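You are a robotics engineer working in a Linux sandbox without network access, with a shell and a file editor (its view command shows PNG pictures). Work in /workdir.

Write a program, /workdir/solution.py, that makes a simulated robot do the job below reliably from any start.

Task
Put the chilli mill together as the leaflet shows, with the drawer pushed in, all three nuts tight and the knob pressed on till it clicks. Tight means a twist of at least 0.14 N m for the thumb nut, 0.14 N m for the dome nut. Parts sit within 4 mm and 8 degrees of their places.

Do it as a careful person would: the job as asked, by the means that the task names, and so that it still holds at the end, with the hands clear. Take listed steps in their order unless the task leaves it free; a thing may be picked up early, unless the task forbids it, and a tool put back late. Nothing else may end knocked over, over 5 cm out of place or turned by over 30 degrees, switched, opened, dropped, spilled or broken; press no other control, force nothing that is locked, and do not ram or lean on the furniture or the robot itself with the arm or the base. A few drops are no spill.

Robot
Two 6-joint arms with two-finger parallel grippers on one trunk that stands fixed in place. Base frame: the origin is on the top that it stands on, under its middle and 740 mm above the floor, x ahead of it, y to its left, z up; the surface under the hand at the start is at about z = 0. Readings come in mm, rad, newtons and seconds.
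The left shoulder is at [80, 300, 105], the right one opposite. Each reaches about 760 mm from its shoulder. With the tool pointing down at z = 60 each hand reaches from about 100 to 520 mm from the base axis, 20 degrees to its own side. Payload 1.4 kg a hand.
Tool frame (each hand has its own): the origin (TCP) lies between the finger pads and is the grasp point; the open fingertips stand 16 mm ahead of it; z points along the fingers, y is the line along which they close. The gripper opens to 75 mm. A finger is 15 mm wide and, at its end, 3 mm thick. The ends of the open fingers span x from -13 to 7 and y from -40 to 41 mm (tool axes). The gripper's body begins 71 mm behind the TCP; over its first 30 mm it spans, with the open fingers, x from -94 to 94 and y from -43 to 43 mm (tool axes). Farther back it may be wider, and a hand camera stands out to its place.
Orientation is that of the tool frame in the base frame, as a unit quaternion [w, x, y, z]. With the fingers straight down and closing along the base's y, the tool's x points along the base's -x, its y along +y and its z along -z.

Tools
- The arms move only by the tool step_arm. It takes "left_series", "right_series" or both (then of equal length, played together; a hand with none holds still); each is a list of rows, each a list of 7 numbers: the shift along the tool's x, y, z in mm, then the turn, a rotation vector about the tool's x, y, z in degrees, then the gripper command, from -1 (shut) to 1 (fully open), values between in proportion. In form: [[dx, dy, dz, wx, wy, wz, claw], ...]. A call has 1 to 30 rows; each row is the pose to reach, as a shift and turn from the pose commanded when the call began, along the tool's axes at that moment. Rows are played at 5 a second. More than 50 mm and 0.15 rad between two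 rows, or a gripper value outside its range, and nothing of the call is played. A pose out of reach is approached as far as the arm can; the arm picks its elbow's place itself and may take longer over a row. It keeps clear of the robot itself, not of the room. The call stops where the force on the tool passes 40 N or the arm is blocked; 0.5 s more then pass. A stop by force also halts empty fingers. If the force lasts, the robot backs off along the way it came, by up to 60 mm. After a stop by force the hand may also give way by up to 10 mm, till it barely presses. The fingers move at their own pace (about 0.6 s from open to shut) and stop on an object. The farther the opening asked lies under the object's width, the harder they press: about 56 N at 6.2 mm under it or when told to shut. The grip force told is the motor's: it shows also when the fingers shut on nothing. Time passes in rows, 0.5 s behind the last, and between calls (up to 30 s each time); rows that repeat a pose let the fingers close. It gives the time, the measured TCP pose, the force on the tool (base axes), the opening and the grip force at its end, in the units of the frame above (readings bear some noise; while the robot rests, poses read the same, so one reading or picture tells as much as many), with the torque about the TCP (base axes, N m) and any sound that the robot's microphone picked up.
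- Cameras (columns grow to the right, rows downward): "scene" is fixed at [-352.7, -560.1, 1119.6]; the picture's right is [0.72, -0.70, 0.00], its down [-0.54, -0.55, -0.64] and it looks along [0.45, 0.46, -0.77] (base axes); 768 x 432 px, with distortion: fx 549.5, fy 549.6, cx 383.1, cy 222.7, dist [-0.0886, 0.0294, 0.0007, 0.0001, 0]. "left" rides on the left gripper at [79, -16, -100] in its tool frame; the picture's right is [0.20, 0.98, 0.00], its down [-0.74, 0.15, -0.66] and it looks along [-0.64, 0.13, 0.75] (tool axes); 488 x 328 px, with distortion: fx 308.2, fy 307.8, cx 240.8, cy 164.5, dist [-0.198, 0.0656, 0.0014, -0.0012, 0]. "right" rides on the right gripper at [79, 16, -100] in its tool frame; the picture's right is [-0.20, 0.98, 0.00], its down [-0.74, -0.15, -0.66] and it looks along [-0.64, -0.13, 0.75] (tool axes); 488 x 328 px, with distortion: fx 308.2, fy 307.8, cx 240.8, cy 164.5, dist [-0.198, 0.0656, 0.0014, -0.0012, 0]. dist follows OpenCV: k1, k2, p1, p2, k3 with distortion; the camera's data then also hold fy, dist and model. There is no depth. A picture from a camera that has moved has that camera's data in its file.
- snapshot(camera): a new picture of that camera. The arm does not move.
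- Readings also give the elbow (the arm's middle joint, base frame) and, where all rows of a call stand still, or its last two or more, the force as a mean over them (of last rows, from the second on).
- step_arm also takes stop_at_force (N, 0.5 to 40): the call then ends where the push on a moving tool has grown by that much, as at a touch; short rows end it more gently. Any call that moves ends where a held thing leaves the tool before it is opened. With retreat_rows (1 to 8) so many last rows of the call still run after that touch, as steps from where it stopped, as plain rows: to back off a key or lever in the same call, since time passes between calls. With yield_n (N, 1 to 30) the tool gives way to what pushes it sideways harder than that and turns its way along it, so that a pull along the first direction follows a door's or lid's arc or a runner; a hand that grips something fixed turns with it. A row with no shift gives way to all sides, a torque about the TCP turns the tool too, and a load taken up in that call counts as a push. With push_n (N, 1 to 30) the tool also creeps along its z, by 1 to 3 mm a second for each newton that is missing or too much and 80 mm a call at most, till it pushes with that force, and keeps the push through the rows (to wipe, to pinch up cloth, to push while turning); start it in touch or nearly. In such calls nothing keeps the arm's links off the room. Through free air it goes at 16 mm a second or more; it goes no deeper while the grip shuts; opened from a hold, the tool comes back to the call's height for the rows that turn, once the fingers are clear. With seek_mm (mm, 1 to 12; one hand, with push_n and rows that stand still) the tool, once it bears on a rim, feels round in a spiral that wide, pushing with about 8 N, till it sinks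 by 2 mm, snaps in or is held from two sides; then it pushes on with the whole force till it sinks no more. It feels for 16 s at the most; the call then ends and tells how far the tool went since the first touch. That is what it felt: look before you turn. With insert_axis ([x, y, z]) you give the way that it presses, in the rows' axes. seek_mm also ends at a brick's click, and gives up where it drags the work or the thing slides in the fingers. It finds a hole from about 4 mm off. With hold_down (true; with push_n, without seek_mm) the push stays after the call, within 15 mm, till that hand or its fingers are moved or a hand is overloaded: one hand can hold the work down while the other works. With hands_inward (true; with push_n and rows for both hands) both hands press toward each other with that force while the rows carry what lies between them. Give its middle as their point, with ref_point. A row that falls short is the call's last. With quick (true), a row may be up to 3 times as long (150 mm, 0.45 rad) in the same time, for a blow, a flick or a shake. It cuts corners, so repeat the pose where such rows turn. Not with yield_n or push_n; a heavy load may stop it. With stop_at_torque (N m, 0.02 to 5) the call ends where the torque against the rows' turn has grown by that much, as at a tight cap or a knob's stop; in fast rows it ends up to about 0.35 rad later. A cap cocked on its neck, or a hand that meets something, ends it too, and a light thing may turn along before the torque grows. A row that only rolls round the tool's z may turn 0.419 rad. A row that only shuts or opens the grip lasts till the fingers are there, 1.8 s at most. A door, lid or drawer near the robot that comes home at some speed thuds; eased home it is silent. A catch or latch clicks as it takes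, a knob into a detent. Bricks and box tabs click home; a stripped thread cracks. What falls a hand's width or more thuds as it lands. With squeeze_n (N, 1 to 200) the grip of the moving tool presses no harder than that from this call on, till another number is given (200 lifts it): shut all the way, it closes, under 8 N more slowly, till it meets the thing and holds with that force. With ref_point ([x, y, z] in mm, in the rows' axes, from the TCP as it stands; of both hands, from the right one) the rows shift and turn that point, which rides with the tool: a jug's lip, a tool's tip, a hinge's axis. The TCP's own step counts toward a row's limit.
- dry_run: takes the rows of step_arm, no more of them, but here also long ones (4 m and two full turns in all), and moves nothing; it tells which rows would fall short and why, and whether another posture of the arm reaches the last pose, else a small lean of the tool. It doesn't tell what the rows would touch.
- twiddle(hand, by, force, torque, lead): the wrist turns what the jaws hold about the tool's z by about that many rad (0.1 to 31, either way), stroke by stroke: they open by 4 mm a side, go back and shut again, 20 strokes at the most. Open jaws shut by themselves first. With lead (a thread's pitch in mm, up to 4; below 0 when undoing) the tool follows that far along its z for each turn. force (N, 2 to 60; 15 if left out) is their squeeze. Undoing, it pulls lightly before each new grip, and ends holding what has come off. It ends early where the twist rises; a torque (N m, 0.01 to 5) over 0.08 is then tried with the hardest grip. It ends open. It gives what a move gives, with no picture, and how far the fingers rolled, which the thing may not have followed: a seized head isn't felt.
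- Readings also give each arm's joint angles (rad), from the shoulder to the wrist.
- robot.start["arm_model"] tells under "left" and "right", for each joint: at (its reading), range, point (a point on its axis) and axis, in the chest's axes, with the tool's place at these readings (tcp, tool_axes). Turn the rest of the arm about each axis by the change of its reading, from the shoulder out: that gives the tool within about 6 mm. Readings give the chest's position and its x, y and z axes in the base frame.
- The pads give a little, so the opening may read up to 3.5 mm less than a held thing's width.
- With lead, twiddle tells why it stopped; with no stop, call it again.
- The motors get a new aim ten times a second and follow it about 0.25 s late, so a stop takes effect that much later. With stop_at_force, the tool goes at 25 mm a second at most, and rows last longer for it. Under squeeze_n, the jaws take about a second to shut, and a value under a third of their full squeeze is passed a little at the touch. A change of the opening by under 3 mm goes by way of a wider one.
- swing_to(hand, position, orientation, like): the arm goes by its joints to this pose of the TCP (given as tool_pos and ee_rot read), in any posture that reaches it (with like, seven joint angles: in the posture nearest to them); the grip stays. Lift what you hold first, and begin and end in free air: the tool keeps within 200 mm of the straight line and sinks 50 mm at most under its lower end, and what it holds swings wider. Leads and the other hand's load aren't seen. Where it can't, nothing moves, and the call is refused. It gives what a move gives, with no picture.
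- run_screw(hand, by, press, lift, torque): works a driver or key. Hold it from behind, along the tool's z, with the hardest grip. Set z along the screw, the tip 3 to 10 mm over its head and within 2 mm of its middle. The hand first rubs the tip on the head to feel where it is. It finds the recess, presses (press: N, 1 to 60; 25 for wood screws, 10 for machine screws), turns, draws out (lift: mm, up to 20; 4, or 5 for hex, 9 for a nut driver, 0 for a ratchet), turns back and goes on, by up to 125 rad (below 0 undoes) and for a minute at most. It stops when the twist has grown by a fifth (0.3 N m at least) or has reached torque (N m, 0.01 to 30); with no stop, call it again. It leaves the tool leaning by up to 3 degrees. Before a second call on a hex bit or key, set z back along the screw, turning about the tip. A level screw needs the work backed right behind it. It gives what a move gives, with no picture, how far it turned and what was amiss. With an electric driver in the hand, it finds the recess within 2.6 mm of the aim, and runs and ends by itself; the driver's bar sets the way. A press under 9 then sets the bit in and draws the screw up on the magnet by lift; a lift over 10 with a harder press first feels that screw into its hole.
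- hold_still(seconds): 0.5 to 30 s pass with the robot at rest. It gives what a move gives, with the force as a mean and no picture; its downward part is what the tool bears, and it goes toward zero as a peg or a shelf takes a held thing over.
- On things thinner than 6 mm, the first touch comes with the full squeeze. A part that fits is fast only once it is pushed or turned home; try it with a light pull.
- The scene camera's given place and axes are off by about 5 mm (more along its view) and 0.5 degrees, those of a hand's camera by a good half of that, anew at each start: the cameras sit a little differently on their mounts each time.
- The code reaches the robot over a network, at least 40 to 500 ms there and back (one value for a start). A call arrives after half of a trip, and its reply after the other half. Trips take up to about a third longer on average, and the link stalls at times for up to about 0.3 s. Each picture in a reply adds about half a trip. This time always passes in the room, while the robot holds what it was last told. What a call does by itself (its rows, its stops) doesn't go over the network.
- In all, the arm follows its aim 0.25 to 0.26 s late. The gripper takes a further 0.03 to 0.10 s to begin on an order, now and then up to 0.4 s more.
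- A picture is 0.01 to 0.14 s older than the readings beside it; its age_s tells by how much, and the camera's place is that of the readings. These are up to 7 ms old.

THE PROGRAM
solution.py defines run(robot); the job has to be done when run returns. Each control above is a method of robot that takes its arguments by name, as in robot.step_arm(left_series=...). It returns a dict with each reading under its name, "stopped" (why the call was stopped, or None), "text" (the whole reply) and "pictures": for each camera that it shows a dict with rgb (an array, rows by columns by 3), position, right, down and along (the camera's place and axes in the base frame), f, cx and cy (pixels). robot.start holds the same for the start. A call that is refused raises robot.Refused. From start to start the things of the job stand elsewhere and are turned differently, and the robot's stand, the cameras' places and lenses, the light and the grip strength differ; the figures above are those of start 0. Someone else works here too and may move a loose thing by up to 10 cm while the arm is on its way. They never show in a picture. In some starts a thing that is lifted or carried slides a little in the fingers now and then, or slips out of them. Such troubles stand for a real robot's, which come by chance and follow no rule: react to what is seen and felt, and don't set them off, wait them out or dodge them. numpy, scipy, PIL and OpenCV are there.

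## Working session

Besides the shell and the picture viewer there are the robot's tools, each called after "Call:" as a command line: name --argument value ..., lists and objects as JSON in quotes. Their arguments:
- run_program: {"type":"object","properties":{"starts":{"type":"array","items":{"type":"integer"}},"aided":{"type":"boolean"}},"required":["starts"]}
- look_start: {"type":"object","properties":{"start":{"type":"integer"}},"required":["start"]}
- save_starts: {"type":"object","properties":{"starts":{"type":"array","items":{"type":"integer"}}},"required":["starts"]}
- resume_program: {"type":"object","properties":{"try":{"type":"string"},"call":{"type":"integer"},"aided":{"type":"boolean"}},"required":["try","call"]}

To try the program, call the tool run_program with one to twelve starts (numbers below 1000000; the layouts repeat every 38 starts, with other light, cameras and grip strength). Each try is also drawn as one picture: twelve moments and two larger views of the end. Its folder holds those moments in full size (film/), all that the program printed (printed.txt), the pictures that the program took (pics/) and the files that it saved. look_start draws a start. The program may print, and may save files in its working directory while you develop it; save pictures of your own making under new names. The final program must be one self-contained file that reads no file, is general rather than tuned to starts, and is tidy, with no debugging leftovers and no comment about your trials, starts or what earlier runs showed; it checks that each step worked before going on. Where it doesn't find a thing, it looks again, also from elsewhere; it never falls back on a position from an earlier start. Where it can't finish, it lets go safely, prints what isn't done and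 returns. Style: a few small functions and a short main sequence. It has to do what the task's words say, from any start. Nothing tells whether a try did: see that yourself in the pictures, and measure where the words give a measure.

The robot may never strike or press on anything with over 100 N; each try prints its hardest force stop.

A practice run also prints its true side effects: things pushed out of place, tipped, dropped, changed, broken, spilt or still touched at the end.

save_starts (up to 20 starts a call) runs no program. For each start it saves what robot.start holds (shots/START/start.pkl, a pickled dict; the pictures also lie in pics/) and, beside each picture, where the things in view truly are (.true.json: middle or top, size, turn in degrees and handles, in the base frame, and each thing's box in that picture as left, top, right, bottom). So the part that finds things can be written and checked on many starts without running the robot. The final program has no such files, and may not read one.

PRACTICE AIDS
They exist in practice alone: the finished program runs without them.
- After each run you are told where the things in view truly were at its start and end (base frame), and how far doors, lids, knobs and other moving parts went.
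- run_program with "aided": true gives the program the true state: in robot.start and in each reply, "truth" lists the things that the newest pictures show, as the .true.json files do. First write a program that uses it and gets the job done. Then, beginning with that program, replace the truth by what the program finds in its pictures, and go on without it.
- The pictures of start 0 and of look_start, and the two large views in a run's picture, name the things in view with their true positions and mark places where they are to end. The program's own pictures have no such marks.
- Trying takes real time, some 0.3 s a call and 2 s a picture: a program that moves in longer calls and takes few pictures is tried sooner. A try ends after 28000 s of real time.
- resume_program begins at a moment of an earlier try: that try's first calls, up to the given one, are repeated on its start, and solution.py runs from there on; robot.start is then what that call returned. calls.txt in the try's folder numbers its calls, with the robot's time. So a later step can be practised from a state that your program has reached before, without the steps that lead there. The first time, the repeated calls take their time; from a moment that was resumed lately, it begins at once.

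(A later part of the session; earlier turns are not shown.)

```bash
cd /workdir/dev; cat src/10_geometry.py src/20_shapes.py
```

```text
"""Puts the chilli mill together as its leaflet shows.

Lengths are in mm and poses are 4 x 4 matrices. A twist is a shift followed by a rotation vector
in degrees, like a row of step_arm. Things are located by fitting their edges to the pictures.
"""
import re
from contextlib import suppress
from dataclasses import dataclass, field
from functools import cache, cached_property
from itertools import product

import cv2
import numpy as np
from numpy.linalg import inv, norm
from scipy.ndimage import maximum_filter, minimum_filter
from scipy.spatial.transform import Rotation


class Trouble(Exception):
    """A step did not work."""


# ---------------------------------------------------------------- geometry

def unit(v):
    return v / np.maximum(norm(v, axis=-1, keepdims=True), 1e-9)


def frame(axes, origin):
    pose = np.zeros(np.shape(axes)[:-2] + (4, 4))
    pose[..., :3, :3], pose[..., :3, 3], pose[..., 3, 3] = axes, origin, 1
    return pose


def twist(x):
    x = np.asarray(x, float)
    axes = Rotation.from_rotvec(x.reshape(-1, 6)[:, 3:], degrees=True).as_matrix()
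    return frame(axes.reshape(x.shape[:-1] + (3, 3)), x[..., :3])


def untwist(pose):
    turn = Rotation.from_matrix(pose[..., :3, :3].reshape(-1, 3, 3)).as_rotvec(degrees=True)
    return np.concatenate([pose[..., :3, 3], turn.reshape(pose.shape[:-2] + (3,))], -1)


def move(x=0, y=0, z=0, roll=0, pitch=0, yaw=0):
    """The pose of a twist; arrays give an array of poses."""
    return twist(np.stack(np.broadcast_arrays(x, y, z, roll, pitch, yaw), -1))


def apply(pose, points):
    return points @ np.swapaxes(pose[..., :3, :3], -1, -2) + pose[..., None, :3, 3]


def spread(*sigmas):
    return np.diag(np.square(sigmas, dtype=float))


def lean(pose):
    """Degrees between a pose's z and the vertical."""
    return np.degrees(np.arccos(np.clip(pose[..., 2, 2], -1, 1)))


def heading(pose):
    return np.degrees(np.arctan2(pose[..., 1, 0] - pose[..., 0, 1], pose[..., 0, 0] + pose[..., 1, 1]))


def wrap(angle, period=360):
    return (angle + period / 2) % period - period / 2


# ---------------------------------------------------------------- shapes

def lathe(*profile, at=(0, 0, 0), sides=32):
    """A solid of revolution from (radius, height) pairs; six sides give a hexagon by its flats."""
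    angle = np.arange(sides) * 2 * np.pi / sides
    grow = 1 / np.cos(np.pi / sides) ** (1 if sides == 6 else 0.6)
    ring = grow * np.c_[np.cos(angle), np.sin(angle), 0 * angle]
    return np.array([r * ring + (0, 0, z) for r, z in profile]) + at


def tube(inner, outer, z0, z1, **options):
    return lathe((inner, z0), (outer, z0), (outer, z1), (inner, z1), (inner, z0), **options)


def loft(*rectangles):
    """A solid through rectangles given as (x0, x1, y0, y1, z)."""
    return np.array([[(x0, y0, z), (x1, y0, z), (x1, y1, z), (x0, y1, z)]
                     for x0, x1, y0, y1, z in rectangles], float)


def box(x0, x1, y0, y1, z0, z1):
    middle = ((x0 + x1) / 2,) * 2 + ((y0 + y1) / 2,) * 2
    return loft((*middle, z0), (x0, x1, y0, y1, z0), (x0, x1, y0, y1, z1), (*middle, z1))


def mouth(radius, z, **options):
    """The rim of a hole in a flat top."""
    return lathe((radius + 1, z + 0.02), (radius, z + 0.02), (radius, z - 0.5), **options)


def along_x(solid):
    return solid[..., [2, 0, 1]]


def hidden(points, faces):
    """Which points lie behind one of the faces, seen from the origin."""
    normal = np.cross(faces[:, 2] - faces[:, 0], faces[:, 3] - faces[:, 1])
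    depth = (normal * faces[:, 0]).sum(1)
    front = depth < -1e-6
    faces, normal, depth = faces[front], normal[front], depth[front]
    ray = unit(points)
    behind = (points - 0.7 * ray) @ normal.T < depth
    for k in range(4):
        behind &= ray @ np.cross(faces[:, k], faces[:, k - 1]).T >= -1e-9
    return behind.any(1)


class Shape:
    """Solids as faces that hide, edge pieces that show and rounded blocks to keep clear of."""

    def __init__(self, *solids, step=1.5):
        faces, edges = [], []
        for rings in solids:
            onward = np.roll(rings, -1, 1)
            quads = np.stack([rings[:-1], onward[:-1], onward[1:], rings[1:]], 2)
            normal = unit(np.cross(quads[:, :, 2] - quads[:, :, 0], quads[:, :, 3] - quads[:, :, 1]))
            faces.append(quads.reshape(-1, 4, 3))
            edges.append(np.stack([rings[:-1], rings[1:], normal, np.roll(normal, 1, 1)], 2).reshape(-1, 4, 3))
            n = len(normal) - (not np.allclose(rings[0], rings[-1]))
            edges.append(np.stack([rings[1:], onward[1:], normal, np.roll(normal, -1, 0)], 2)[:n].reshape(-1, 4, 3))
        self.faces = np.concatenate(faces)
        start, end, left, right = np.concatenate(edges).transpose(1, 0, 2)
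        bend = (left * right).sum(1)
        count = np.ceil(norm(end - start, axis=1) / step - 1e-3).astype(int) * (bend < 0.9999)
        edge = np.repeat(np.arange(len(count)), count)
        self.pieces = (end - start)[edge] / count[edge, None]
        rank = np.arange(len(edge)) - (np.cumsum(count) - count)[edge]
        self.points = start[edge] + (rank[:, None] + 0.5) * self.pieces
        self.normals, self.sharp = np.stack([left[edge], right[edge]]), bend[edge] < 0.8
        low, high = (np.array([end(s, axis=(0, 1)) for s in solids]) for end in (np.min, np.max))
        round_ = np.array([s.shape[1] > 4 and np.ptp(s[0, :, 2]) == np.ptp(s[1, :, 2]) == 0 for s in solids])
        self.blocks = (low + high) / 2, (high - low) / 2, round_ * (high - low)[:, 1] / 2
        self.middle = (low.min(0) + high.max(0)) / 2
        self.radius = norm(self.points - self.middle, axis=1).max()

    def outline(self, eye):
        """Indices of the edge pieces that show from eye."""
        facing = (self.normals * unit(eye - self.points)).sum(2)
        rim = (facing[0] > 0) != (facing[1] > 0)
        index = np.flatnonzero(rim | self.sharp & (facing > 0.05).all(0))
        return index[~hidden(self.points[index] - eye, self.faces - eye)]

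    def distance(self, points):
        """Signed distance of points from the blocks."""
        nearest = np.inf
        for middle, half, corner in zip(*self.blocks):
            x, y, z = (abs(points[..., k] - middle[k]) - half[k] for k in range(3))
            flat = corner_distance(x + corner, y + corner) - corner
            nearest = np.minimum(nearest, corner_distance(flat, z))
        return nearest


def corner_distance(a, b):
    return np.sqrt(np.maximum(a, 0) ** 2 + np.maximum(b, 0) ** 2) + np.minimum(np.maximum(a, b), 0)


def case_shape():
    plate = loft((-54, 54, -79, 79, 72.15), (-55.4, 55.4, -80.9, 80.9, 72.15), (-55.4, 55.4, -80.9, 80.9, 79.8),
                 (-18.9, 18.9, -18.9, 18.9, 79.8), (-18.9, 18.9, -18.9, 18.9, 72.15), (0, 0, 0, 0, 72.15))
    body = along_x(loft((-29.5, 29.5, 21.3, 60.6, 35), (-29.5, 29.5, 21.3, 60.6, -54.8),
                        (-79.5, 79.5, 21.29, 72.14, -54.8), (-79.5, 79.5, 21.29, 72.14, 54.8), (0, 0, 50, 50, 54.8)))
    plinth = loft(*[(d - 76.1, 65.2 - d, d - 91, 91 - d, z) for d, z in
                    [(9, 0), (3, 0), (0.9, 0.9), (0, 3), (0, 4.5), (0.9, 6.3), (3, 7), (20, 7)]])
    studs = [lathe((3.9, 79.81), (2.7, 79.81), (2.7, 96.7), (1.9, 98), (0, 98), at=(0, y, 0), sides=16) for y in (66, -66)]
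    return Shape(plate, body, box(-73.2, 54.8, -79.5, 79.5, 7, 21.3), plinth, *studs, mouth(14.8, 72.15), step=3)


def drawer_solids():
    tray = loft((0, 0, 0, 0, 0), (-25.2, 65, -27.9, 27.9, 0), (-25.2, 65, -27.9, 27.9, 35.4),
                (-25.19, 61.5, -24.3, 24.3, 35.4), (-25.19, 61.5, -24.3, 24.3, 3.8), (0, 0, 0, 0, 3.8))
    pull = along_x(lathe((0, -54), (7, -54), (8.9, -51.9), (8.9, -42.9), (4.8, -42.9), (4.8, -32.4), sides=20))
    return tray, box(-32.4, -25.2, -32.7, 32.7, 0, 41.4), pull + (0, 0, 22.9)


def finger_shape(side):
    return Shape(loft(*[(x0, x1, *sorted((side * y0, side * y1)), z) for x0, x1, y0, y1, z in [
        (0, 0, 9, 9, -62), (-71.9, 6.6, 3.7, 27.7, -62), (-28.7, 6.7, 0.57, 7.2, -13),
        (-5.2, 6.5, -0.3, 2.6, 13.6), (0, 0, 1, 1, 13.6)]]))


CASE = case_shape()
BOARD = Shape(loft(*[(-159.4, 159.4, -379.5, 379.5, z) for z in (1, 8.6)], (0, 0, 0, 0, 8.6)), step=8)
BOARD_TOP, CASE_TOP = 10, 79.8
BOARD_UNDER_CASE = move(19.5, 0, -BOARD_TOP)
FINGERS = {side: finger_shape(side) for side in (1, -1)}
PALM = Shape(box(-94, 12, -50, 50, -82, -58), step=50)
HAND = Shape(box(-94, 12, -65, 65, -105, -58), box(-72, 7, -50, 50, -58, -13), box(-29, 7, -42, 42, -13, 14),
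             box(-90, 0, -45, 45, -260, -105), box(0, 108, -40, 40, -135, -82), step=50)
LINK = Shape(box(-40, 300, -45, 45, -45, 45), step=50)
WRIST = Shape(box(35, 110, -35, 35, 0, 110), step=50)
ARM_FOOT = Shape(box(-38, 38, -102, 102, 0, 22), box(-45, 45, -45, 45, 0, 75), lathe((0, 0), (50, 0), (50, 140), (0, 140)), step=50)
MAST_FOOT = Shape(lathe((0, 0), (52, 0), (52, 35), (0, 35)), lathe((0, 35), (36, 35), (36, 120), (0, 120)), step=50)
MAST = Shape(lathe((0, 0), (34, 0), (34, 600), (0, 600)), step=50)
DRAWER_LANE = Shape(box(-200, -50, -48, 48, 12, 60), step=50)
UNSEEN = Shape(box(-160, 160, -380, 380, 0, 140), step=50)
CLUTTER = Shape(lathe((0, 0), (22, 0), (22, 34), (0, 34), sides=8), step=50)
LEAFLET_ROOM = Shape(box(0, 120, -310, 310, 0, 290), step=50)
DISH = Shape(loft((-61, 61, -98.5, 98.5, 0), (-62.5, 62.5, -100, 100, 12), (-58, 58, -95.5, 95.5, 12.1),
                  (-56, 56, -93.5, 93.5, 3), (0, 0, 0, 0, 3)), step=6)
DISH_FOOD = Shape(box(-44, 44, -84, 84, 0, 34), step=50)
LEAFLET_BY_BOARD, DISH_BY_BOARD = move(186, pitch=22), move(-65, -510)


STEEL, IRON, BRASS, RED = (0.02, -0.02, -0.45), (0, 0.05, -1.35), (0.23, -0.98, -0.45), (0.98, -0.04, -1.45)
OAK, WALNUT = (0.27, -0.39, -0.85), (0.3, -0.24, -0.88)


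@dataclass(frozen=True, eq=False)
class Kind:
    """A kind of part. Its frame is upright as fitted, with z through the place where it is gripped."""
    name: str
    shape: Shape
    tint: tuple             # as View.tints gives it
    symmetry: int           # yaws that look alike
    width: float            # between the fingers
    heights: tuple          # of the finger pads
    tipping: float          # the lean from which it still falls back upright
    grip_step: int = 10     # degrees between the directions it can be gripped from
    reversible: bool = False


DRAWER = Kind('drawer', Shape(*drawer_solids(), step=2.5), OAK, 1, 56, (22, 28), 50, 180)
PULL = Kind('drawer pull', Shape(*(s + (66, 0, 0) for s in drawer_solids())), BRASS, 1, 0, (21,), 0)
SPINDLE = Kind('spindle', Shape(
    lathe((0, 0), (13.7, 0), (13.7, 6.8), (6.2, 22.4), (0, 22.4)), lathe((5.9, 22.4), (5.9, 99.1), (5.3, 99.6), (0, 99.6)),
    lathe((3.9, 99.6), (3.9, 109.4), (0, 109.4), sides=6),
    lathe((2.9, 109.4), (2.9, 120.4), (2, 121.9), (0, 121.9), sides=16)), STEEL, 6, 12, (54, 64), 10)
RING = Kind('burr ring', Shape(box(-17.8, 17.8, -17.8, 17.8, 0, 17.3), mouth(14.7, 17.3), mouth(16, 0) * (1, -1, -1)), STEEL, 4, 36, (14, 16, 5), 55, 90)
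HOPPER = Kind('hopper', Shape(
    lathe((0, 0), (29.3, 0), (29.3, 58.1), (26.8, 58.1), (25.6, 25), (0, 25)), box(-8.8, 8.8, -61, 61, 0, 4.69),
    *[tube(3.4, 11, 0, 4.7, at=(0, y, 0), sides=20) for y in (66, -66)], step=2), RED, 2, 58.5, (42, 48), 40)
NUT = Kind('thumb nut', Shape(lathe((3.2, 0), (8.2, 0), (8.2, 5.1)), tube(3.2, 12.35, 5.1, 15)), BRASS, 36, 24.7, (10, 12), 38)
LID = Kind('lid', Shape(tube(6.5, 25, 0, 5.5), tube(6.5, 29.6, 5.5, 8.1), tube(6.5, 11.85, 8.1, 20.9)), IRON, 36, 23.7, (17, 19), 70)
SPACER = Kind('spacer ring', Shape(tube(7.3, 16.8, 0, 11)), BRASS, 36, 33.6, (7.5, 9), 65, reversible=True)
CRANK = Kind('crank', Shape(
    lathe((0, 0), (10.8, 0), (10.8, 11.7), (0, 11.7)), mouth(4.25, 11.7, sides=6), box(-6.75, 6.75, -85.7, -5, 0.3, 5.4),
    lathe((4.9, 5.41), (3.9, 5.41), (3.9, 25.1), (2.9, 25.9), (0, 25.9), at=(0, -78.1, 0), sides=16)), STEEL, 1, 21.6, (8, 9.5), 45)
DOME = Kind('dome nut', Shape(lathe((3.2, 4), (3.2, 0), (12.4, 0), (12.4, 13.3), (9.9, 17.1), (4.95, 20), (0, 20.2))), STEEL, 36, 24.8, (8, 10), 50)
KNOB = Kind('knob', Shape(lathe((4.2, 4), (4.2, 0), (9.8, 0), (11.5, 11.4), (14.1, 21.5), (13.9, 28.7), (10.5, 34.1), (0, 35.1))),
            WALNUT, 36, 28, (23, 26), 20)
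CRANK_PIN = Kind('crank pin', Shape(lathe((0, 5), (3.9, 5), (3.9, 26), (0, 26))), STEEL, 36, 7.8, (17, 19), 0)
PARTS = (DRAWER, SPINDLE, RING, HOPPER, NUT, NUT, LID, SPACER, CRANK, DOME, KNOB)


@dataclass(eq=False)
class Thing:
    shape: Shape
    pose: np.ndarray
    kind: Kind = None
    failed: list = field(default_factory=list)      # (carry, penalty, degrees it extends to) that did not work
    vetted: bool = False                            # its pose agrees with pictures from two sides

    @property
    def middle(self):
        return apply(self.pose, self.shape.middle)[0]

    def distance(self, points):
        return self.shape.distance((points - self.pose[:3, 3]) @ self.pose[:3, :3])
```

```bash
cd /workdir/dev; cat src/30_vision.py src/40_arm.py
```

```text
# ---------------------------------------------------------------- seeing

class View:
    """A picture and the pose of its camera."""

    def __init__(self, picture):
        self.rgb = np.asarray(picture['rgb'], np.float32)
        self.smooth = cv2.GaussianBlur(self.rgb, (0, 0), 0.6)
        self.size = np.array(self.rgb.shape[1::-1])
        self.focus = np.array([picture['f'], picture.get('fy', picture['f'])])
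        self.centre = np.array([picture['cx'], picture['cy']])
        self.distortion = np.array(picture.get('dist', np.zeros(5)), float)
        axes = np.c_[picture['right'], picture['down'], picture['along']]
        self.pose = frame(Rotation.from_matrix(axes).as_matrix(), picture['position'])
        self.cover, self.near = [], []      # the camera's own hand, and the rest of the robot
        self.white = None

    def project(self, points):
        """Pixels of points in the camera's frame."""
        x, y = (points[..., k] / np.maximum(points[..., 2], 1) for k in (0, 1))
        r = np.minimum(x * x + y * y, 2)
        k1, k2, p1, p2, k3 = self.distortion
        gain = 1 + r * (k1 + r * (k2 + r * k3))
        return self.centre + self.focus * np.stack([x * gain + 2 * p1 * x * y + p2 * (r + 2 * x * x),
                                                    y * gain + 2 * p2 * x * y + p1 * (r + 2 * y * y)], -1)

    def pixels(self, points):
        return self.project(apply(inv(self.pose), points))

    def inside(self, pixels, margin=3):
        return ((pixels > margin) & (pixels < self.size - 1 - margin)).all(-1)

    def sample(self, image, pixels):
        return cv2.remap(image, np.float32(pixels), None, cv2.INTER_CUBIC, borderMode=cv2.BORDER_REPLICATE)

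    @cached_property
    def gradients(self):
        image = 2 * np.sqrt(self.smooth + 15)
        gx, gy = cv2.Sobel(image, -1, 1, 0, scale=1 / 8), cv2.Sobel(image, -1, 0, 1, scale=1 / 8)
        return (gx * gx).sum(2), (gy * gy).sum(2), (gx * gy).sum(2)

    @cached_property
    def grain(self):
        """The direction of the edges as (cos, sin) of twice their normal's angle; zero where there is none."""
        xx, yy, xy = self.gradients
        floor = cv2.GaussianBlur(xx + yy, (0, 0), 2) * 0.3 + 0.25 + 4 * np.median(xx + yy)
        return np.dstack([xx - yy, 2 * xy]) / (xx + yy + floor)[..., None]

    def tints(self, points):
        """Redness, blueness and brightness, against the white of the board, of the pixels that show points."""
        colours = self.sample(self.smooth, self.pixels(points)[None])[0]
        red, green, blue = np.log((colours.clip(0) + 8) / (self.white + 8)).T
        return np.c_[red - green, blue - green, green]

    def support(self, pixels, normals):
        """How well the picture has edges across these normals, from -1 to 1."""
        grain = self.sample(self.grain, pixels)
        return grain[..., 0] * (normals[:, 0] ** 2 - normals[:, 1] ** 2) + grain[..., 1] * 2 * normals.prod(1)

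    def nearest_edges(self, pixels, normals, sigma):
        """Offset along each normal of the likeliest edge, and its strength from 0 to 1."""
        offset = np.arange(-np.ceil(2.5 * sigma) - 1.5, np.ceil(2.5 * sigma) + 1.6, 0.5)
        line = pixels[:, None] + offset[:, None] * normals[:, None]
        sideways = normals[:, None, ::-1] * (1, -1)
        colour = sum(self.sample(self.smooth, line + k * sideways) for k in (-1, 0, 1)) / 3
        grey = colour[:, 1:-1].mean(2).clip(0) + 5
        slope = norm(colour[:, 2:] - colour[:, :-2], axis=2) * grey ** 0.6      # undoes the camera's gamma
        before, peak, after = slope[:, :-2], slope[:, 1:-1], slope[:, 2:]
        place = offset[2:-2] + np.clip((before - after) / np.minimum(before - 2 * peak + after, -1e-6), -1, 1) / 4
        strength = peak / (grey[:, 1:-1] + 5) ** 1.1 * (peak >= before) * (peak > after)
        best = np.arange(len(pixels)), np.argmax(np.minimum(strength, 3) * np.exp(-0.3 * (place / sigma) ** 2), 1)
        return place[best], np.minimum(strength[best] / 1.5, 1) ** 2

    def unhidden(self, points, things):
        """Which points are in the picture and not behind any of the things."""
        eye = self.pose[:3, 3]
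        local = apply(inv(self.pose), points)
        seen = self.inside(self.project(local)) & (local[:, 2] > 20)
        rays = unit(points - eye)
        for thing in things:
            towards = thing.middle - eye
            near = seen & (norm(np.cross(rays, towards), axis=1) < thing.shape.radius)
            if near.any():
                seen[near] = ~hidden(points[near] - eye, apply(thing.pose, thing.shape.faces) - eye)
        return seen

    def edges(self, things, others=()):
        """The edge pieces of things that show, as an array of (middle, extent)."""
        found = []
        for thing in things:
            index = thing.shape.outline((inv(thing.pose) @ self.pose)[:3, 3])
            points = apply(thing.pose, thing.shape.points[index])
            seen = self.unhidden(points, [t for t in (*things, *others, *self.cover, *self.near) if t is not thing])
            found.append(np.stack([points, thing.shape.pieces[index] @ thing.pose[:3, :3].T], 1)[seen])
        return np.concatenate(found)


@dataclass
class Fit:
    """How far edges had to move about their pivot to meet the picture."""
    twist: np.ndarray
    spread: np.ndarray
    support: float = 0      # mean over the edges
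    length: float = 0       # of the edges, in pixels
    weakest: float = 0      # the support of the edges that run in the worst direction
    share: float = 1        # of the thing that shows

    @property
    def evidence(self):
        return (self.support - 0.3) * self.length ** 0.7


def fit_edges(view, edges, pivot, prior, guesses=2, start=None):
    """Move edges by a twist about pivot, with covariance prior, till they lie on those of the picture."""
    if len(edges) < 8:
        return Fit(np.zeros(6), prior)
    camera = inv(view.pose) @ pivot
    ends = apply(inv(pivot), np.stack([edges[:, 0], edges[:, 0] + 0.1 * edges[:, 1]]))

    def place(x):
        pixels, ahead = view.project(apply(camera @ twist(x), ends))
        nudged = view.project(apply(camera @ twist(x + 0.01 * np.eye(6)), ends[0]))
        lengths = 10 * norm(ahead - pixels, axis=1)
        return pixels, unit(ahead - pixels)[:, ::-1] * (1, -1), lengths, (nudged - pixels).transpose(1, 2, 0) / 0.01

    def refine(x, sigma):
        for sigma in (*np.geomspace(sigma, 0.8, 3 + int(sigma)), 0.6, 0.6):
            pixels, normals, lengths, slopes = place(x)
            offset, strength = view.nearest_edges(pixels, normals, sigma)
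            across = np.einsum('nk,nkj->nj', normals, slopes)
            weight = strength * np.minimum(lengths, 8) / 8 / (sigma ** 2 + offset ** 2) * view.inside(pixels)
            information = across.T * weight @ across + inv(prior)
            x = x + np.linalg.solve(information, across.T @ (weight * offset) - np.linalg.solve(prior, x))
        pixels, normals, lengths, _ = place(x)
        support = view.support(pixels[None], normals)[0] * lengths
        by_direction = np.linalg.solve(normals.T * lengths @ normals + np.eye(2), normals.T * support @ normals)
        return Fit(x, inv(information), support.sum() / lengths.sum(), lengths.sum(), np.linalg.eigvals(by_direction).real.min())

    if start is not None:
        return refine(start, 1.5)
    pixels, normals, lengths, slopes = place(np.zeros(6))
    mean = np.average(slopes, 0, lengths)
    roam = mean @ prior @ mean.T + 0.25 * np.eye(2)
    gain = prior @ mean.T @ inv(roam)
    # What no shift in the picture accounts for; its chief mode is tried both ways if it is large.
    rest = np.linalg.cholesky(prior - gain @ mean @ prior)
    powers, modes = np.linalg.eigh(np.einsum('nki,nkj,n->ij', slopes @ rest, slopes @ rest, lengths / lengths.sum()))
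    sigma, fits = np.clip(np.sqrt(powers.sum()), 1.2, 6), []
    for x in np.outer((0, 1.3, -1.3)[:3 if powers[-1] > 20 and guesses > 1 else 1], rest @ modes[:, -1]):
        fits += [refine(x + gain @ s, sigma) for s in best_shifts(view, *place(x)[:3], roam, sigma, guesses)]
    return max(fits, key=lambda f: f.support - 0.004 * f.twist @ np.linalg.solve(prior, f.twist))


def best_shifts(view, pixels, normals, lengths, roam, blur, count):
    """The shifts in the picture, of covariance roam, that bring the most edge pieces onto edges."""
    reach = int(min(3 * np.sqrt(roam.diagonal().max()) + 1, 90))
    pixels = pixels.clip(0, view.size - 1)
    low = np.floor(pixels.min(0)).astype(int)
    column, row = (np.round(pixels).astype(int) - low).T
    pattern = np.zeros((row.max() + 1, column.max() + 1, 2), np.float32)
    np.add.at(pattern, (row, column),
              np.c_[normals[:, 0] ** 2 - normals[:, 1] ** 2, 2 * normals.prod(1)] * lengths[:, None] / lengths.sum())
    padded = cv2.copyMakeBorder(view.grain, *[reach] * 4, cv2.BORDER_CONSTANT)
    window = padded[low[1]:low[1] + len(pattern) + 2 * reach, low[0]:low[0] + pattern.shape[1] + 2 * reach]
    score = cv2.GaussianBlur(cv2.matchTemplate(window, pattern, cv2.TM_CCORR), (0, 0), blur / 2)
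    shifts = np.dstack(np.meshgrid(*[np.arange(-reach, reach + 1)] * 2))
    score = np.float32(score * np.exp(-0.03 * np.einsum('abi,ij,abj->ab', shifts, inv(roam), shifts)))
    peaks = score >= cv2.dilate(score, np.ones((5, 5)))
    return shifts[peaks][np.argsort(-score[peaks])[:count]]


def fit_thing(view, thing, prior, others=(), pivot=None, guesses=2):
    """The pose near thing.pose that fits the picture best, and that fit."""
    pivot = move(*thing.middle) if pivot is None else pivot
    others = [t for t in others if t is not thing]
    fit = fit_edges(view, view.edges([thing], others), pivot, prior, guesses)
    change = pivot @ twist(fit.twist) @ inv(pivot)
    edges = view.edges([Thing(thing.shape, change @ thing.pose)], others)
    edges = np.stack([apply(inv(change), edges[:, 0]), edges[:, 1] @ change[:3, :3]], 1)
    fit = fit_edges(view, edges, pivot, prior, start=fit.twist)
    return pivot @ twist(fit.twist) @ inv(pivot) @ thing.pose, fit


# ---------------------------------------------------------------- arms

PAD = 9                     # the middle of the finger pads lies this far ahead of the TCP
OPEN = 75
AXES = (2, 1, 1, 1, 0, 2)   # of the joints: swivel, shoulder, elbow, wrist pitch, wrist yaw, roll
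STIFFNESS = np.array([80, 80, 80, 10, 10, 10])     # of the joints, N m per rad
# How far a joint sags, and how far friction keeps it behind its aim: in rad, without and per unit of leverage.
SAG = np.array([(0, -3.3, -22, -4.5, 0, 0), (0, 7.9, 22.4, 26.3, 0, 0)]) / 1000
DRAG = np.array([(5, 1.2, 5.6, 7.5, 17, 14), (0, 16.2, 12, 50, 0, 0)]) / 1000
# Errors of the readings: joint offsets, sag of the pitch joints, place of the base, and a rest that varies with posture.
ERRORS = spread(*[0.025] * 6, *[0.015] * 3, 11, 11, 3, *[0.004] * 6)

# Rods that the robot keeps apart, as (frame, start, end, radius): foot, shoulder, upper arm, forearm, wrist, hand.
RODS = [(7, (16, 84, 38), (16, -84, 38), 26), (0, (6, 0, 91), (14, 0, 103), 55), (1, (27, 0, -11), (226, 0, 22), 38),
        (2, (-36, 0, -21), (250, 0, -22), 53), (3, (0, 0, -33), (74, 0, 74), 31), (6, (-44, 0, -168), (-44, 0, -166), 35),
        *((6, (1, 37 * side, 15), (x, 57 * side, -63), 3) for side in (1, -1) for x in (3, -98)),
        (6, (-41, 63, -65), (-41, -63, -65), 1)]
MAST_RODS = np.array([(-6, 0, 6), (10, 0, 69)]), np.array([(2, 0, 13), (-203, 0, 531)]), np.array([61, 20])


def rod_gap(some, others):
    """The least gap between two sets of rods, each given as (starts, extents, radii)."""
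    u, v, w = some[1][..., None, :], others[1][..., None, :, :], some[0][..., None, :] - others[0][..., None, :, :]
    uu, uv, vv, uw, vw = (np.einsum('...k,...k', a, b) for a, b in ((u, u), (u, v), (v, v), (u, w), (v, w)))
    s = np.clip((uv * vw - uw * vv) / (uu * vv - uv ** 2 + 1e-6), 0, 1)
    t = np.clip((uv * s + vw) / vv, 0, 1)
    s = np.clip((uv * t - uw) / uu, 0, 1)
    return (norm(w + s[..., None] * u - t[..., None] * v, axis=-1) - some[2][:, None] - others[2]).min((-1, -2))


def spin(axis, angle):
    """Poses turned about one coordinate axis by angles in radians."""
    pose = np.zeros(np.shape(angle) + (4, 4)) + np.eye(4)
    a, b = (axis + 1) % 3, (axis + 2) % 3
    pose[..., a, a] = pose[..., b, b] = np.cos(angle)
    pose[..., b, a], pose[..., a, b] = np.sin(angle), -np.sin(angle)
    return pose


def hand_balls(side, opening):
    """The hand as rows of (x, y, z, radius, room wanted) in the tool's frame."""
    balls = []
    for z, count in ((13.2, 4), (8, 4), (2, 4), (-5, 5), (-13, 5), (-24, 5), (-38, 5), (-54, 4)):
        radius = np.interp(z, (-62, -13, 13.6), (14, 3.6, 1.5))
        back = np.interp(z, (-62, -13, 13.6), (-74, -33, -7))
        balls += [(x, y * (opening / 2 + radius), z, radius, np.interp(z, (-30, 13), (12, 4)))
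                  for x in np.linspace(back + radius, 7 - radius, count) for y in (1, -1)]
    balls += [(x, y, -86, 20, 14) for x in (-78, -44, -8) for y in (-30, 0, 30)]
    balls += [(-44, 0, z, 38, 15) for z in (-115, -160)]
    y = -16 if side == 'left' else 16
    return np.array(balls + [(85, y, -107, 26, 12), (55, y, -108, 9, 12), (30, y, -116, 9, 12), (5, y, -124, 9, 12)])


def hand_cover(tool, opening):
    """The parts of the hand that show in its camera."""
    return [Thing(shape, tool @ move(y=side * opening / 2)) for side, shape in FINGERS.items()] + [Thing(PALM, tool)]


class Arm:
    """One arm: its kinematics, the errors of its readings as learnt from pictures, and its moves."""

    def __init__(self, robot, side):
        self.robot, self.side, self.twin = robot, side, None
        model, chest = robot.start['arm_model'][side], np.array(robot.start['chest position'])
        joints = [0, 1, 3, 4, 5, 6]
        points, axes = np.array(model['point'])[joints] + chest, np.array(model['axis'])[joints]
        tool = frame(Rotation.from_matrix(np.transpose(model['tool_axes'])).as_matrix(), model['tcp'] + chest)
        wrist = points[4] + axes[4] * ((points[5] - points[4]) @ axes[4])
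        self.base = points[0] * (1, 1, 0)
        self.shoulder = norm((points[1] - self.base)[:2]), points[1, 2]
        self.lengths = norm(np.diff([*points[1:4], wrist], axis=0), axis=1)
        self.offset = (tool[:3, 3] - wrist) @ tool[:3, :3]
        self.links = [move(*self.base), move(self.shoulder[0], 0, self.shoulder[1]), move(self.lengths[0]),
                      move(self.lengths[1]), move(self.lengths[2], pitch=90), move()]
        self.read = self.inverse(tool)
        ranges = np.array(model['range'])[joints]
        middle = (self.read + ranges.mean(1) - np.array(model['at'])[joints]) * (0, 1, 1, 1, 0, 0)
        self.limits = middle - np.ptp(ranges, axis=1) / 2, middle + np.ptp(ranges, axis=1) / 2
        self.limits[0][2] = 0.25                                # the elbow stays bent

        self.stated_mount = inv(tool) @ View(robot.start['pictures'][side]).pose
< truncated lines 265-291 >
...local[..., 0, 2])
        yaw = np.arcsin(np.clip(-local[..., 1, 2], -1, 1))
        roll = np.arctan2(local[..., 1, 0], local[..., 1, 1])
        upper, fore, hand = self.lengths
        out, down = np.hypot(x, y) - self.shoulder[0] - hand * np.cos(pitch), self.shoulder[1] - z - hand * np.sin(pitch)
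        elbow = np.arccos(np.clip((out ** 2 + down ** 2 - upper ** 2 - fore ** 2) / (2 * upper * fore), -1, 1))
        shoulder = np.arctan2(down, out) - np.arctan2(fore * np.sin(elbow), upper + fore * np.cos(elbow))
        return np.stack([swivel, shoulder, elbow, pitch - shoulder - elbow, yaw, roll], -1)

    def leverage(self, joints):
        """A measure of the weight that each joint bears."""
        reach = self.lengths * np.cos(np.cumsum(joints[..., 1:4], -1)) * (1, 1, 2)
        leverage = np.zeros(joints.shape)
        leverage[..., 1:4] = np.cumsum(reach[..., ::-1], -1)[..., ::-1] / 300
        return leverage

    def bias(self, read, error):
        """True joint angles less their readings."""
        return error[..., :6] + error[..., 12:] + error[..., [6, 6, 7, 8, 6, 6]] * self.leverage(read)

    def tool_at(self, read, error=None):
        """Where the tool truly is at these readings."""
        error = self.error if error is None else error
        tool = self.forward(read + self.bias(read, error))
        tool[..., :3, 3] += error[..., 9:12]
        return tool

    def joints_for(self, tool):
        """The readings at which the tool is truly at these poses."""
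        true = self.inverse(move(*-self.error[9:12]) @ tool)
        return true - self.bias(true - self.bias(true, self.error), self.error)

    def nearest(self, tool, point=(0, 0, 0)):
        """Joints for tool poses; where the joint limits ask for it, the tool leans about a point of it."""
        low, high = self.limits[0] + 0.05, self.limits[1] - 0.05
        joints, wanted = self.joints_for(tool), tool @ move(*point)

        def miss(joints):
            return untwist(inv(wanted) @ self.tool_at(joints) @ move(*point)) * (1, 1, 1, 0.3, 0.3, 0.3)

        for _ in range(12 * np.any((joints < low) | (joints > high))):
            joints = np.clip(joints, low, high)
            error = miss(joints)[..., None]
            slopes = (np.stack([miss(joints + step) for step in 1e-4 * np.eye(6)], -2) - error[..., None, :, 0]) / 1e-4
            slopes *= ~np.where((slopes @ error)[..., 0] > 0, joints <= low, joints >= high)[..., None]
            damping = 30 + 300 * norm(error[..., :3, :], axis=-2, keepdims=True)
            joints = joints - np.linalg.solve(slopes @ np.swapaxes(slopes, -1, -2) + damping * np.eye(6), slopes @ error)[..., 0]
        return np.clip(joints, low, high)

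    def slack(self, joints):
        return np.minimum(joints - self.limits[0], self.limits[1] - joints)

    def rods(self, joints):
        frames = self.chain(joints) + [spin(2, 0 * joints[..., 0]) @ move(*self.base)]
        y = -np.sign(self.base[1])
        rods = [*RODS, (6, (87, 16 * y, -110), (82, 27 * y, -112), 12)]
        ends = np.stack([apply(frames[k], np.array([start, end])) for k, start, end, _ in rods], -3)
        return ends[..., 0, :], ends[..., 1, :] - ends[..., 0, :], np.array([rod[3] for rod in rods])

    def self_gap(self, joints, others):
        """About the room that is left before the robot keeps the arm off itself, the mast or the other arm."""
        rods, other = self.rods(joints), self.twin.rods(others)
        trunk, hand, limb = ([rods[0][..., k, :], rods[1][..., k, :], rods[2][k]] for k in (slice(3), slice(5, None), slice(3, None)))
        return np.minimum(rod_gap(hand, trunk), rod_gap(limb, [np.concatenate(both) for both in zip(other, MAST_RODS)]))

    def refusal_cost(self, joints):
        """What postures cost for being near one that the robot was found to stop short of."""
        return np.max([0 * joints[..., 0], *((15 + 8 * short) * (abs(joints - barred).max(-1) < 0.07) for barred, short in self.refusals)], 0)

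    def allows(self, tool):
        """Ask the robot whether it lets the tool come down to a pose, unless its answer is already counted in."""
        above, there = self.nearest(np.array([move(z=120) @ tool, tool]))
        if self.refusal_cost(there):
            return True
        path = np.r_[np.linspace(self.read, above, 5)[1:], np.linspace(above, there, 5)[1:]]
        rows = untwist(inv(self.forward(self.aim)) @ self.forward(path + self.lead(path, self.ways(path))))
        text = self.robot.dry_run(**{self.side + '_series': np.c_[rows, np.zeros(8)].tolist()})['text']
        refusal = re.search(r'short by ([\d.]+) mm.*no clear posture', text)
        if refusal:
            self.refusals.append((there, float(refusal[1])))
        return not refusal

    @property
    def tool(self):
        return self.tool_at(self.read)

    def balls(self, joints, opening):
        """Middles, radii and room wanted of balls that cover the hand and the arm."""
        frames = self.chain(joints + self.bias(joints, self.error))
        hand = hand_balls(self.side, opening)
        middles = [apply(frames[6], hand[:, :3])]
        middles += [apply(frames[k], np.outer(np.linspace(0.4, 1, 4), (self.lengths[k - 1], 0, 0))) for k in (1, 2)]
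        middles += [apply(frames[3], np.array([(74, 0, 40), (74, 0, 75)]))]
        return (np.concatenate(middles, -2) + self.error[9:12],
                np.r_[hand[:, 3], [45] * 8, 37, 37], np.r_[hand[:, 4], [20] * 10])

    def body(self):
        """The arm as things that the other one keeps clear of."""
        frames = self.chain(self.read + self.bias(self.read, self.error))
        return [Thing(shape, move(*self.error[9:12]) @ frames[k]) for shape, k in ((LINK, 1), (LINK, 2), (WRIST, 3), (HAND, 6))]

    def call(self, control, **arguments):
        """Use one of the robot's controls and take in its readings; a stop cancels the aims of both arms."""
        try:
            reply = getattr(self.robot, control)(**arguments)
        except self.robot.Refused as refusal:
            self.adrift = True
            raise Trouble('a move is refused: %s' % refusal)
        axes = Rotation.from_quat(np.roll(reply[self.side + '_ee_rot'], -1)).as_matrix()
        self.read = self.inverse(frame(axes, reply[self.side + '_tool_pos']))
        self.opening = reply[self.side + '_width']
        if self.load:
            self.load.pose = self.tool @ self.grip
        for arm in (self, self.twin) if reply['stopped'] else ():
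            arm.aim, arm.adrift = arm.read, True
        return reply

    def reset_aim(self):
        """Command the pose that the arm has."""
        joints, here = self.read, self.forward(self.read)
        with suppress(Trouble):
            self.call('swing_to', hand=self.side, position=here[:3, 3].tolist(),
                      orientation=np.roll(Rotation.from_matrix(here[:3, :3]).as_quat(), 1).tolist())
            self.aim, self.adrift = joints, False

    def play(self, rows, **options):
        """One call of step_arm with rows of six joints and the claw; give its reply and the rows that are left."""
        aims = np.r_[[self.aim], rows[:30, :6]]
        tools, played = self.forward(aims), len(aims) - 1
        series = np.c_[untwist(inv(tools[0]) @ tools[1:]), rows[:30, 6]]
        reply = self.call('step_arm', **{self.side + '_series': series.tolist()}, **options)
        self.claw = rows[played - 1, 6]
        if reply['stopped']:
            return reply, rows[:0]
        self.aim = aims[played]
        barred = re.search(r'out of reach.*row (\d+):.*short by ([\d.]+)', reply['text'])
        if barred:
            played, short = int(barred[1]), float(barred[2])
            share = min(short / (norm((tools[played] - tools[played - 1])[:3, 3]) + 1e-6), 1)
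            self.aim, self.adrift = aims[played] + share * (aims[played - 1] - aims[played]), True
            if short > 30:
                raise Trouble('a place is out of reach for the %s arm' % self.side)
        return reply, rows[played:]

    def command(self, aims, claws=None, **options):
        """Send joint aims in rows short enough for step_arm, going on past a few that the robot bars."""
        rows = np.c_[np.clip(aims, self.limits[0] + 0.003, self.limits[1] - 0.003),
                     np.broadcast_to(self.claw if claws is None else claws, len(aims))]
        for _ in range(8):
            if self.adrift:
                self.reset_aim()
            legs = np.linspace(np.r_[[self.aim], rows[:-1, :6]], rows[:, :6], 9, axis=1)
            counts = [int(strides(self.forward(leg)).sum() * (0.39 if 'quick' in options else 1.15)) + 1 for leg in legs]
            reply, rows = self.play(np.concatenate([np.linspace([*leg[0], row[6]], row, count + 1)[1:]
                                                    for leg, row, count in zip(legs, rows, counts)]), **options)
            if not len(rows):
                return reply
        raise Trouble('a way is out of reach for the %s arm' % self.side)

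    def lead(self, joints, way):
        """How far the aims must lie beyond joints that move a way, from -1 to 1."""
        leverage = self.leverage(joints)
        return way * (DRAG[0] + DRAG[1] * abs(leverage) + self.trim[1]) - SAG[0] - SAG[1] * leverage + self.trim[0]

    def ways(self, path):
        return np.clip(np.diff(path, axis=0, prepend=self.read[None]) / 0.0015, -1, 1)

    def ahead(self, path):
        """The aims that take the joints along a path in spite of friction, sag and the wrist's lag."""
        lag = np.diff(path, axis=0, append=path[-1:]) * (0, 0, 0, 0.45, 0.45, 0.45)
        return path + self.lead(path, self.ways(path)) + lag

    def follow(self, path, rest=2, **options):
        aims = self.ahead(np.atleast_2d(path))
        return self.command([*aims, *[aims[-1]] * rest], **options)

    def line(self, goal, speed=100):
        """Joints for rows along a straight line to a tool pose, at about that many mm a second."""
        start = self.tool
        change = untwist(inv(start) @ goal)
        count = int(max(norm(change[:3]), 3 * norm(change[3:])) * 5 / speed) + 1
        return self.nearest(start @ twist(np.outer(np.arange(1, count + 1) / count, change)))

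    def through(self, vias):
        """Joints by way of these ones, in steps of under half a row."""
        lengths = strides(self.forward(np.linspace(vias[:-1], vias[1:], 5))).sum(0)
        return np.concatenate([np.linspace(start, end, int(2.4 * length) + 2)[1:]
                               for start, end, length in zip(vias, vias[1:], lengths) if length > 0.05] or [vias[-1:]])

    def settle(self, path, within=1.0):
        """Follow a path through free air, then creep up on its end, learning the trim."""
        trim = self.trim
        for _ in range(6):
            way = self.ways(path)[-1]
            reply = self.follow(path, rest=1)
            leaning = reply['stopped'] or 'leant on' in reply['text']
            path, miss = path[-1:], np.clip(path[-1] - self.read, -0.012, 0.012) * (abs(way) == 1)
            self.trim = np.clip(0.97 * self.trim + 0.35 * np.array([miss, miss * way]), -0.012, 0.012)
            off = norm((self.forward(path[0]) - self.forward(self.read))[:3, 3])
            if off < within or leaning:
                break
        if off > 5 or leaning:
            self.trim = trim
            raise Trouble('the %s arm does not get to its place' % self.side)

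    def strain(self, joints, point, force):
        """How far the aims must lie beyond these joints to exert a force at a point."""
        frames = self.chain(joints)
        torques = [np.cross(point - f[:3, 3], force) @ f[:3, axis] for f, axis in zip(frames, AXES)]
        return np.array(torques) / 1000 / STIFFNESS

    def skid(self, point):
        """How a point of the hand gives way for each mm that it is pushed up."""
        yielded = self.tool_at(self.read + self.strain(self.read, point, (0, 0, 0.1)))
        shift = apply(yielded @ inv(self.tool), point)[0] - point
        return shift / shift[2]

    def set_opening(self, opening, **options):
        claw = np.clip(2 * opening / OPEN - 1, -1, 1)
        if claw != self.claw or self.adrift or options:
            self.command([self.read + self.lead(self.read, 0)] * 2, claw, **options)

    def holds(self, kind):
        return abs(self.opening + 1 - kind.width) < 5

    def snapshot(self):
        view = View(self.robot.snapshot(camera=self.side)['pictures'][self.side])
        self.read = self.inverse(view.pose @ inv(self.stated_mount))
        self.anchor(view)
        return view

    def anchor(self, view):
        """Place the camera, the fingers and the load where the arm is now believed to be."""
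        tool = self.tool
        view.pose = tool @ self.mount
        view.cover = hand_cover(tool, self.opening)
        if self.load:
            self.load.pose = tool @ self.grip

    def sight_fingers(self, view):
        """Learn from the fingers' edges how the camera sits on the hand."""
        edges = view.edges(view.cover[:2])
        edges = edges[apply(inv(self.tool), edges[:, 0])[:, 2] > -50]
        fit = fit_edges(view, edges, view.pose, self.mount_spread)
        if fit.support > 0.3:
            self.mount, self.mount_spread = self.mount @ inv(twist(fit.twist)), fit.spread + spread(*[0.1] * 3, *[0.02] * 3)
            self.anchor(view)
        return fit

    def sight(self, view, fixed, others):
        """Learn the arm's errors from where fixed things show; doubt what was learnt before if they fit badly."""
        keep = np.exp(-norm(self.read - self.sighted_at) / 0.5)
        fade = np.r_[np.ones(12), [keep] * 6]
        self.error, self.error_spread = self.error * fade, fade[:, None] * self.error_spread * fade
        self.error_spread[12:, 12:] += spread(4, 4, 4, 4, 4, 8) * (1.25 - keep ** 2) / 1e6
        self.sighted_at = self.read
        self.anchor(view)
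        error, tool, edges, best = self.error, self.tool, view.edges(fixed, others), Fit(np.zeros(6), None, 0.3)
        slopes = -untwist(inv(tool) @ self.tool_at(self.read, error + 1e-4 * np.eye(18))).T / 1e-4
        for known, handicap in ((self.error_spread, 0), (self.error_spread + ERRORS / 2, 0.1)):
            prior = slopes @ known @ slopes.T
            fit = fit_edges(view, edges, tool, prior)
            if fit.support - handicap > best.support and fit.length > 250 + 4000 * handicap:
                best, gain = fit, known @ slopes.T @ inv(prior)
                self.error, self.error_spread = error + gain @ fit.twist, known - gain @ (prior - fit.spread) @ gain.T
            if best.support > 0.47 or fit.length < 650:
                break
        self.anchor(view)
        return best


def strides(tools):
    """The steps between tool poses as shares of the longest row that step_arm takes."""
    steps = untwist(inv(tools[:-1]) @ tools[1:])
    return np.maximum(norm(steps[..., :3], axis=-1) / 50, norm(steps[..., 3:], axis=-1) / 8.5)
```

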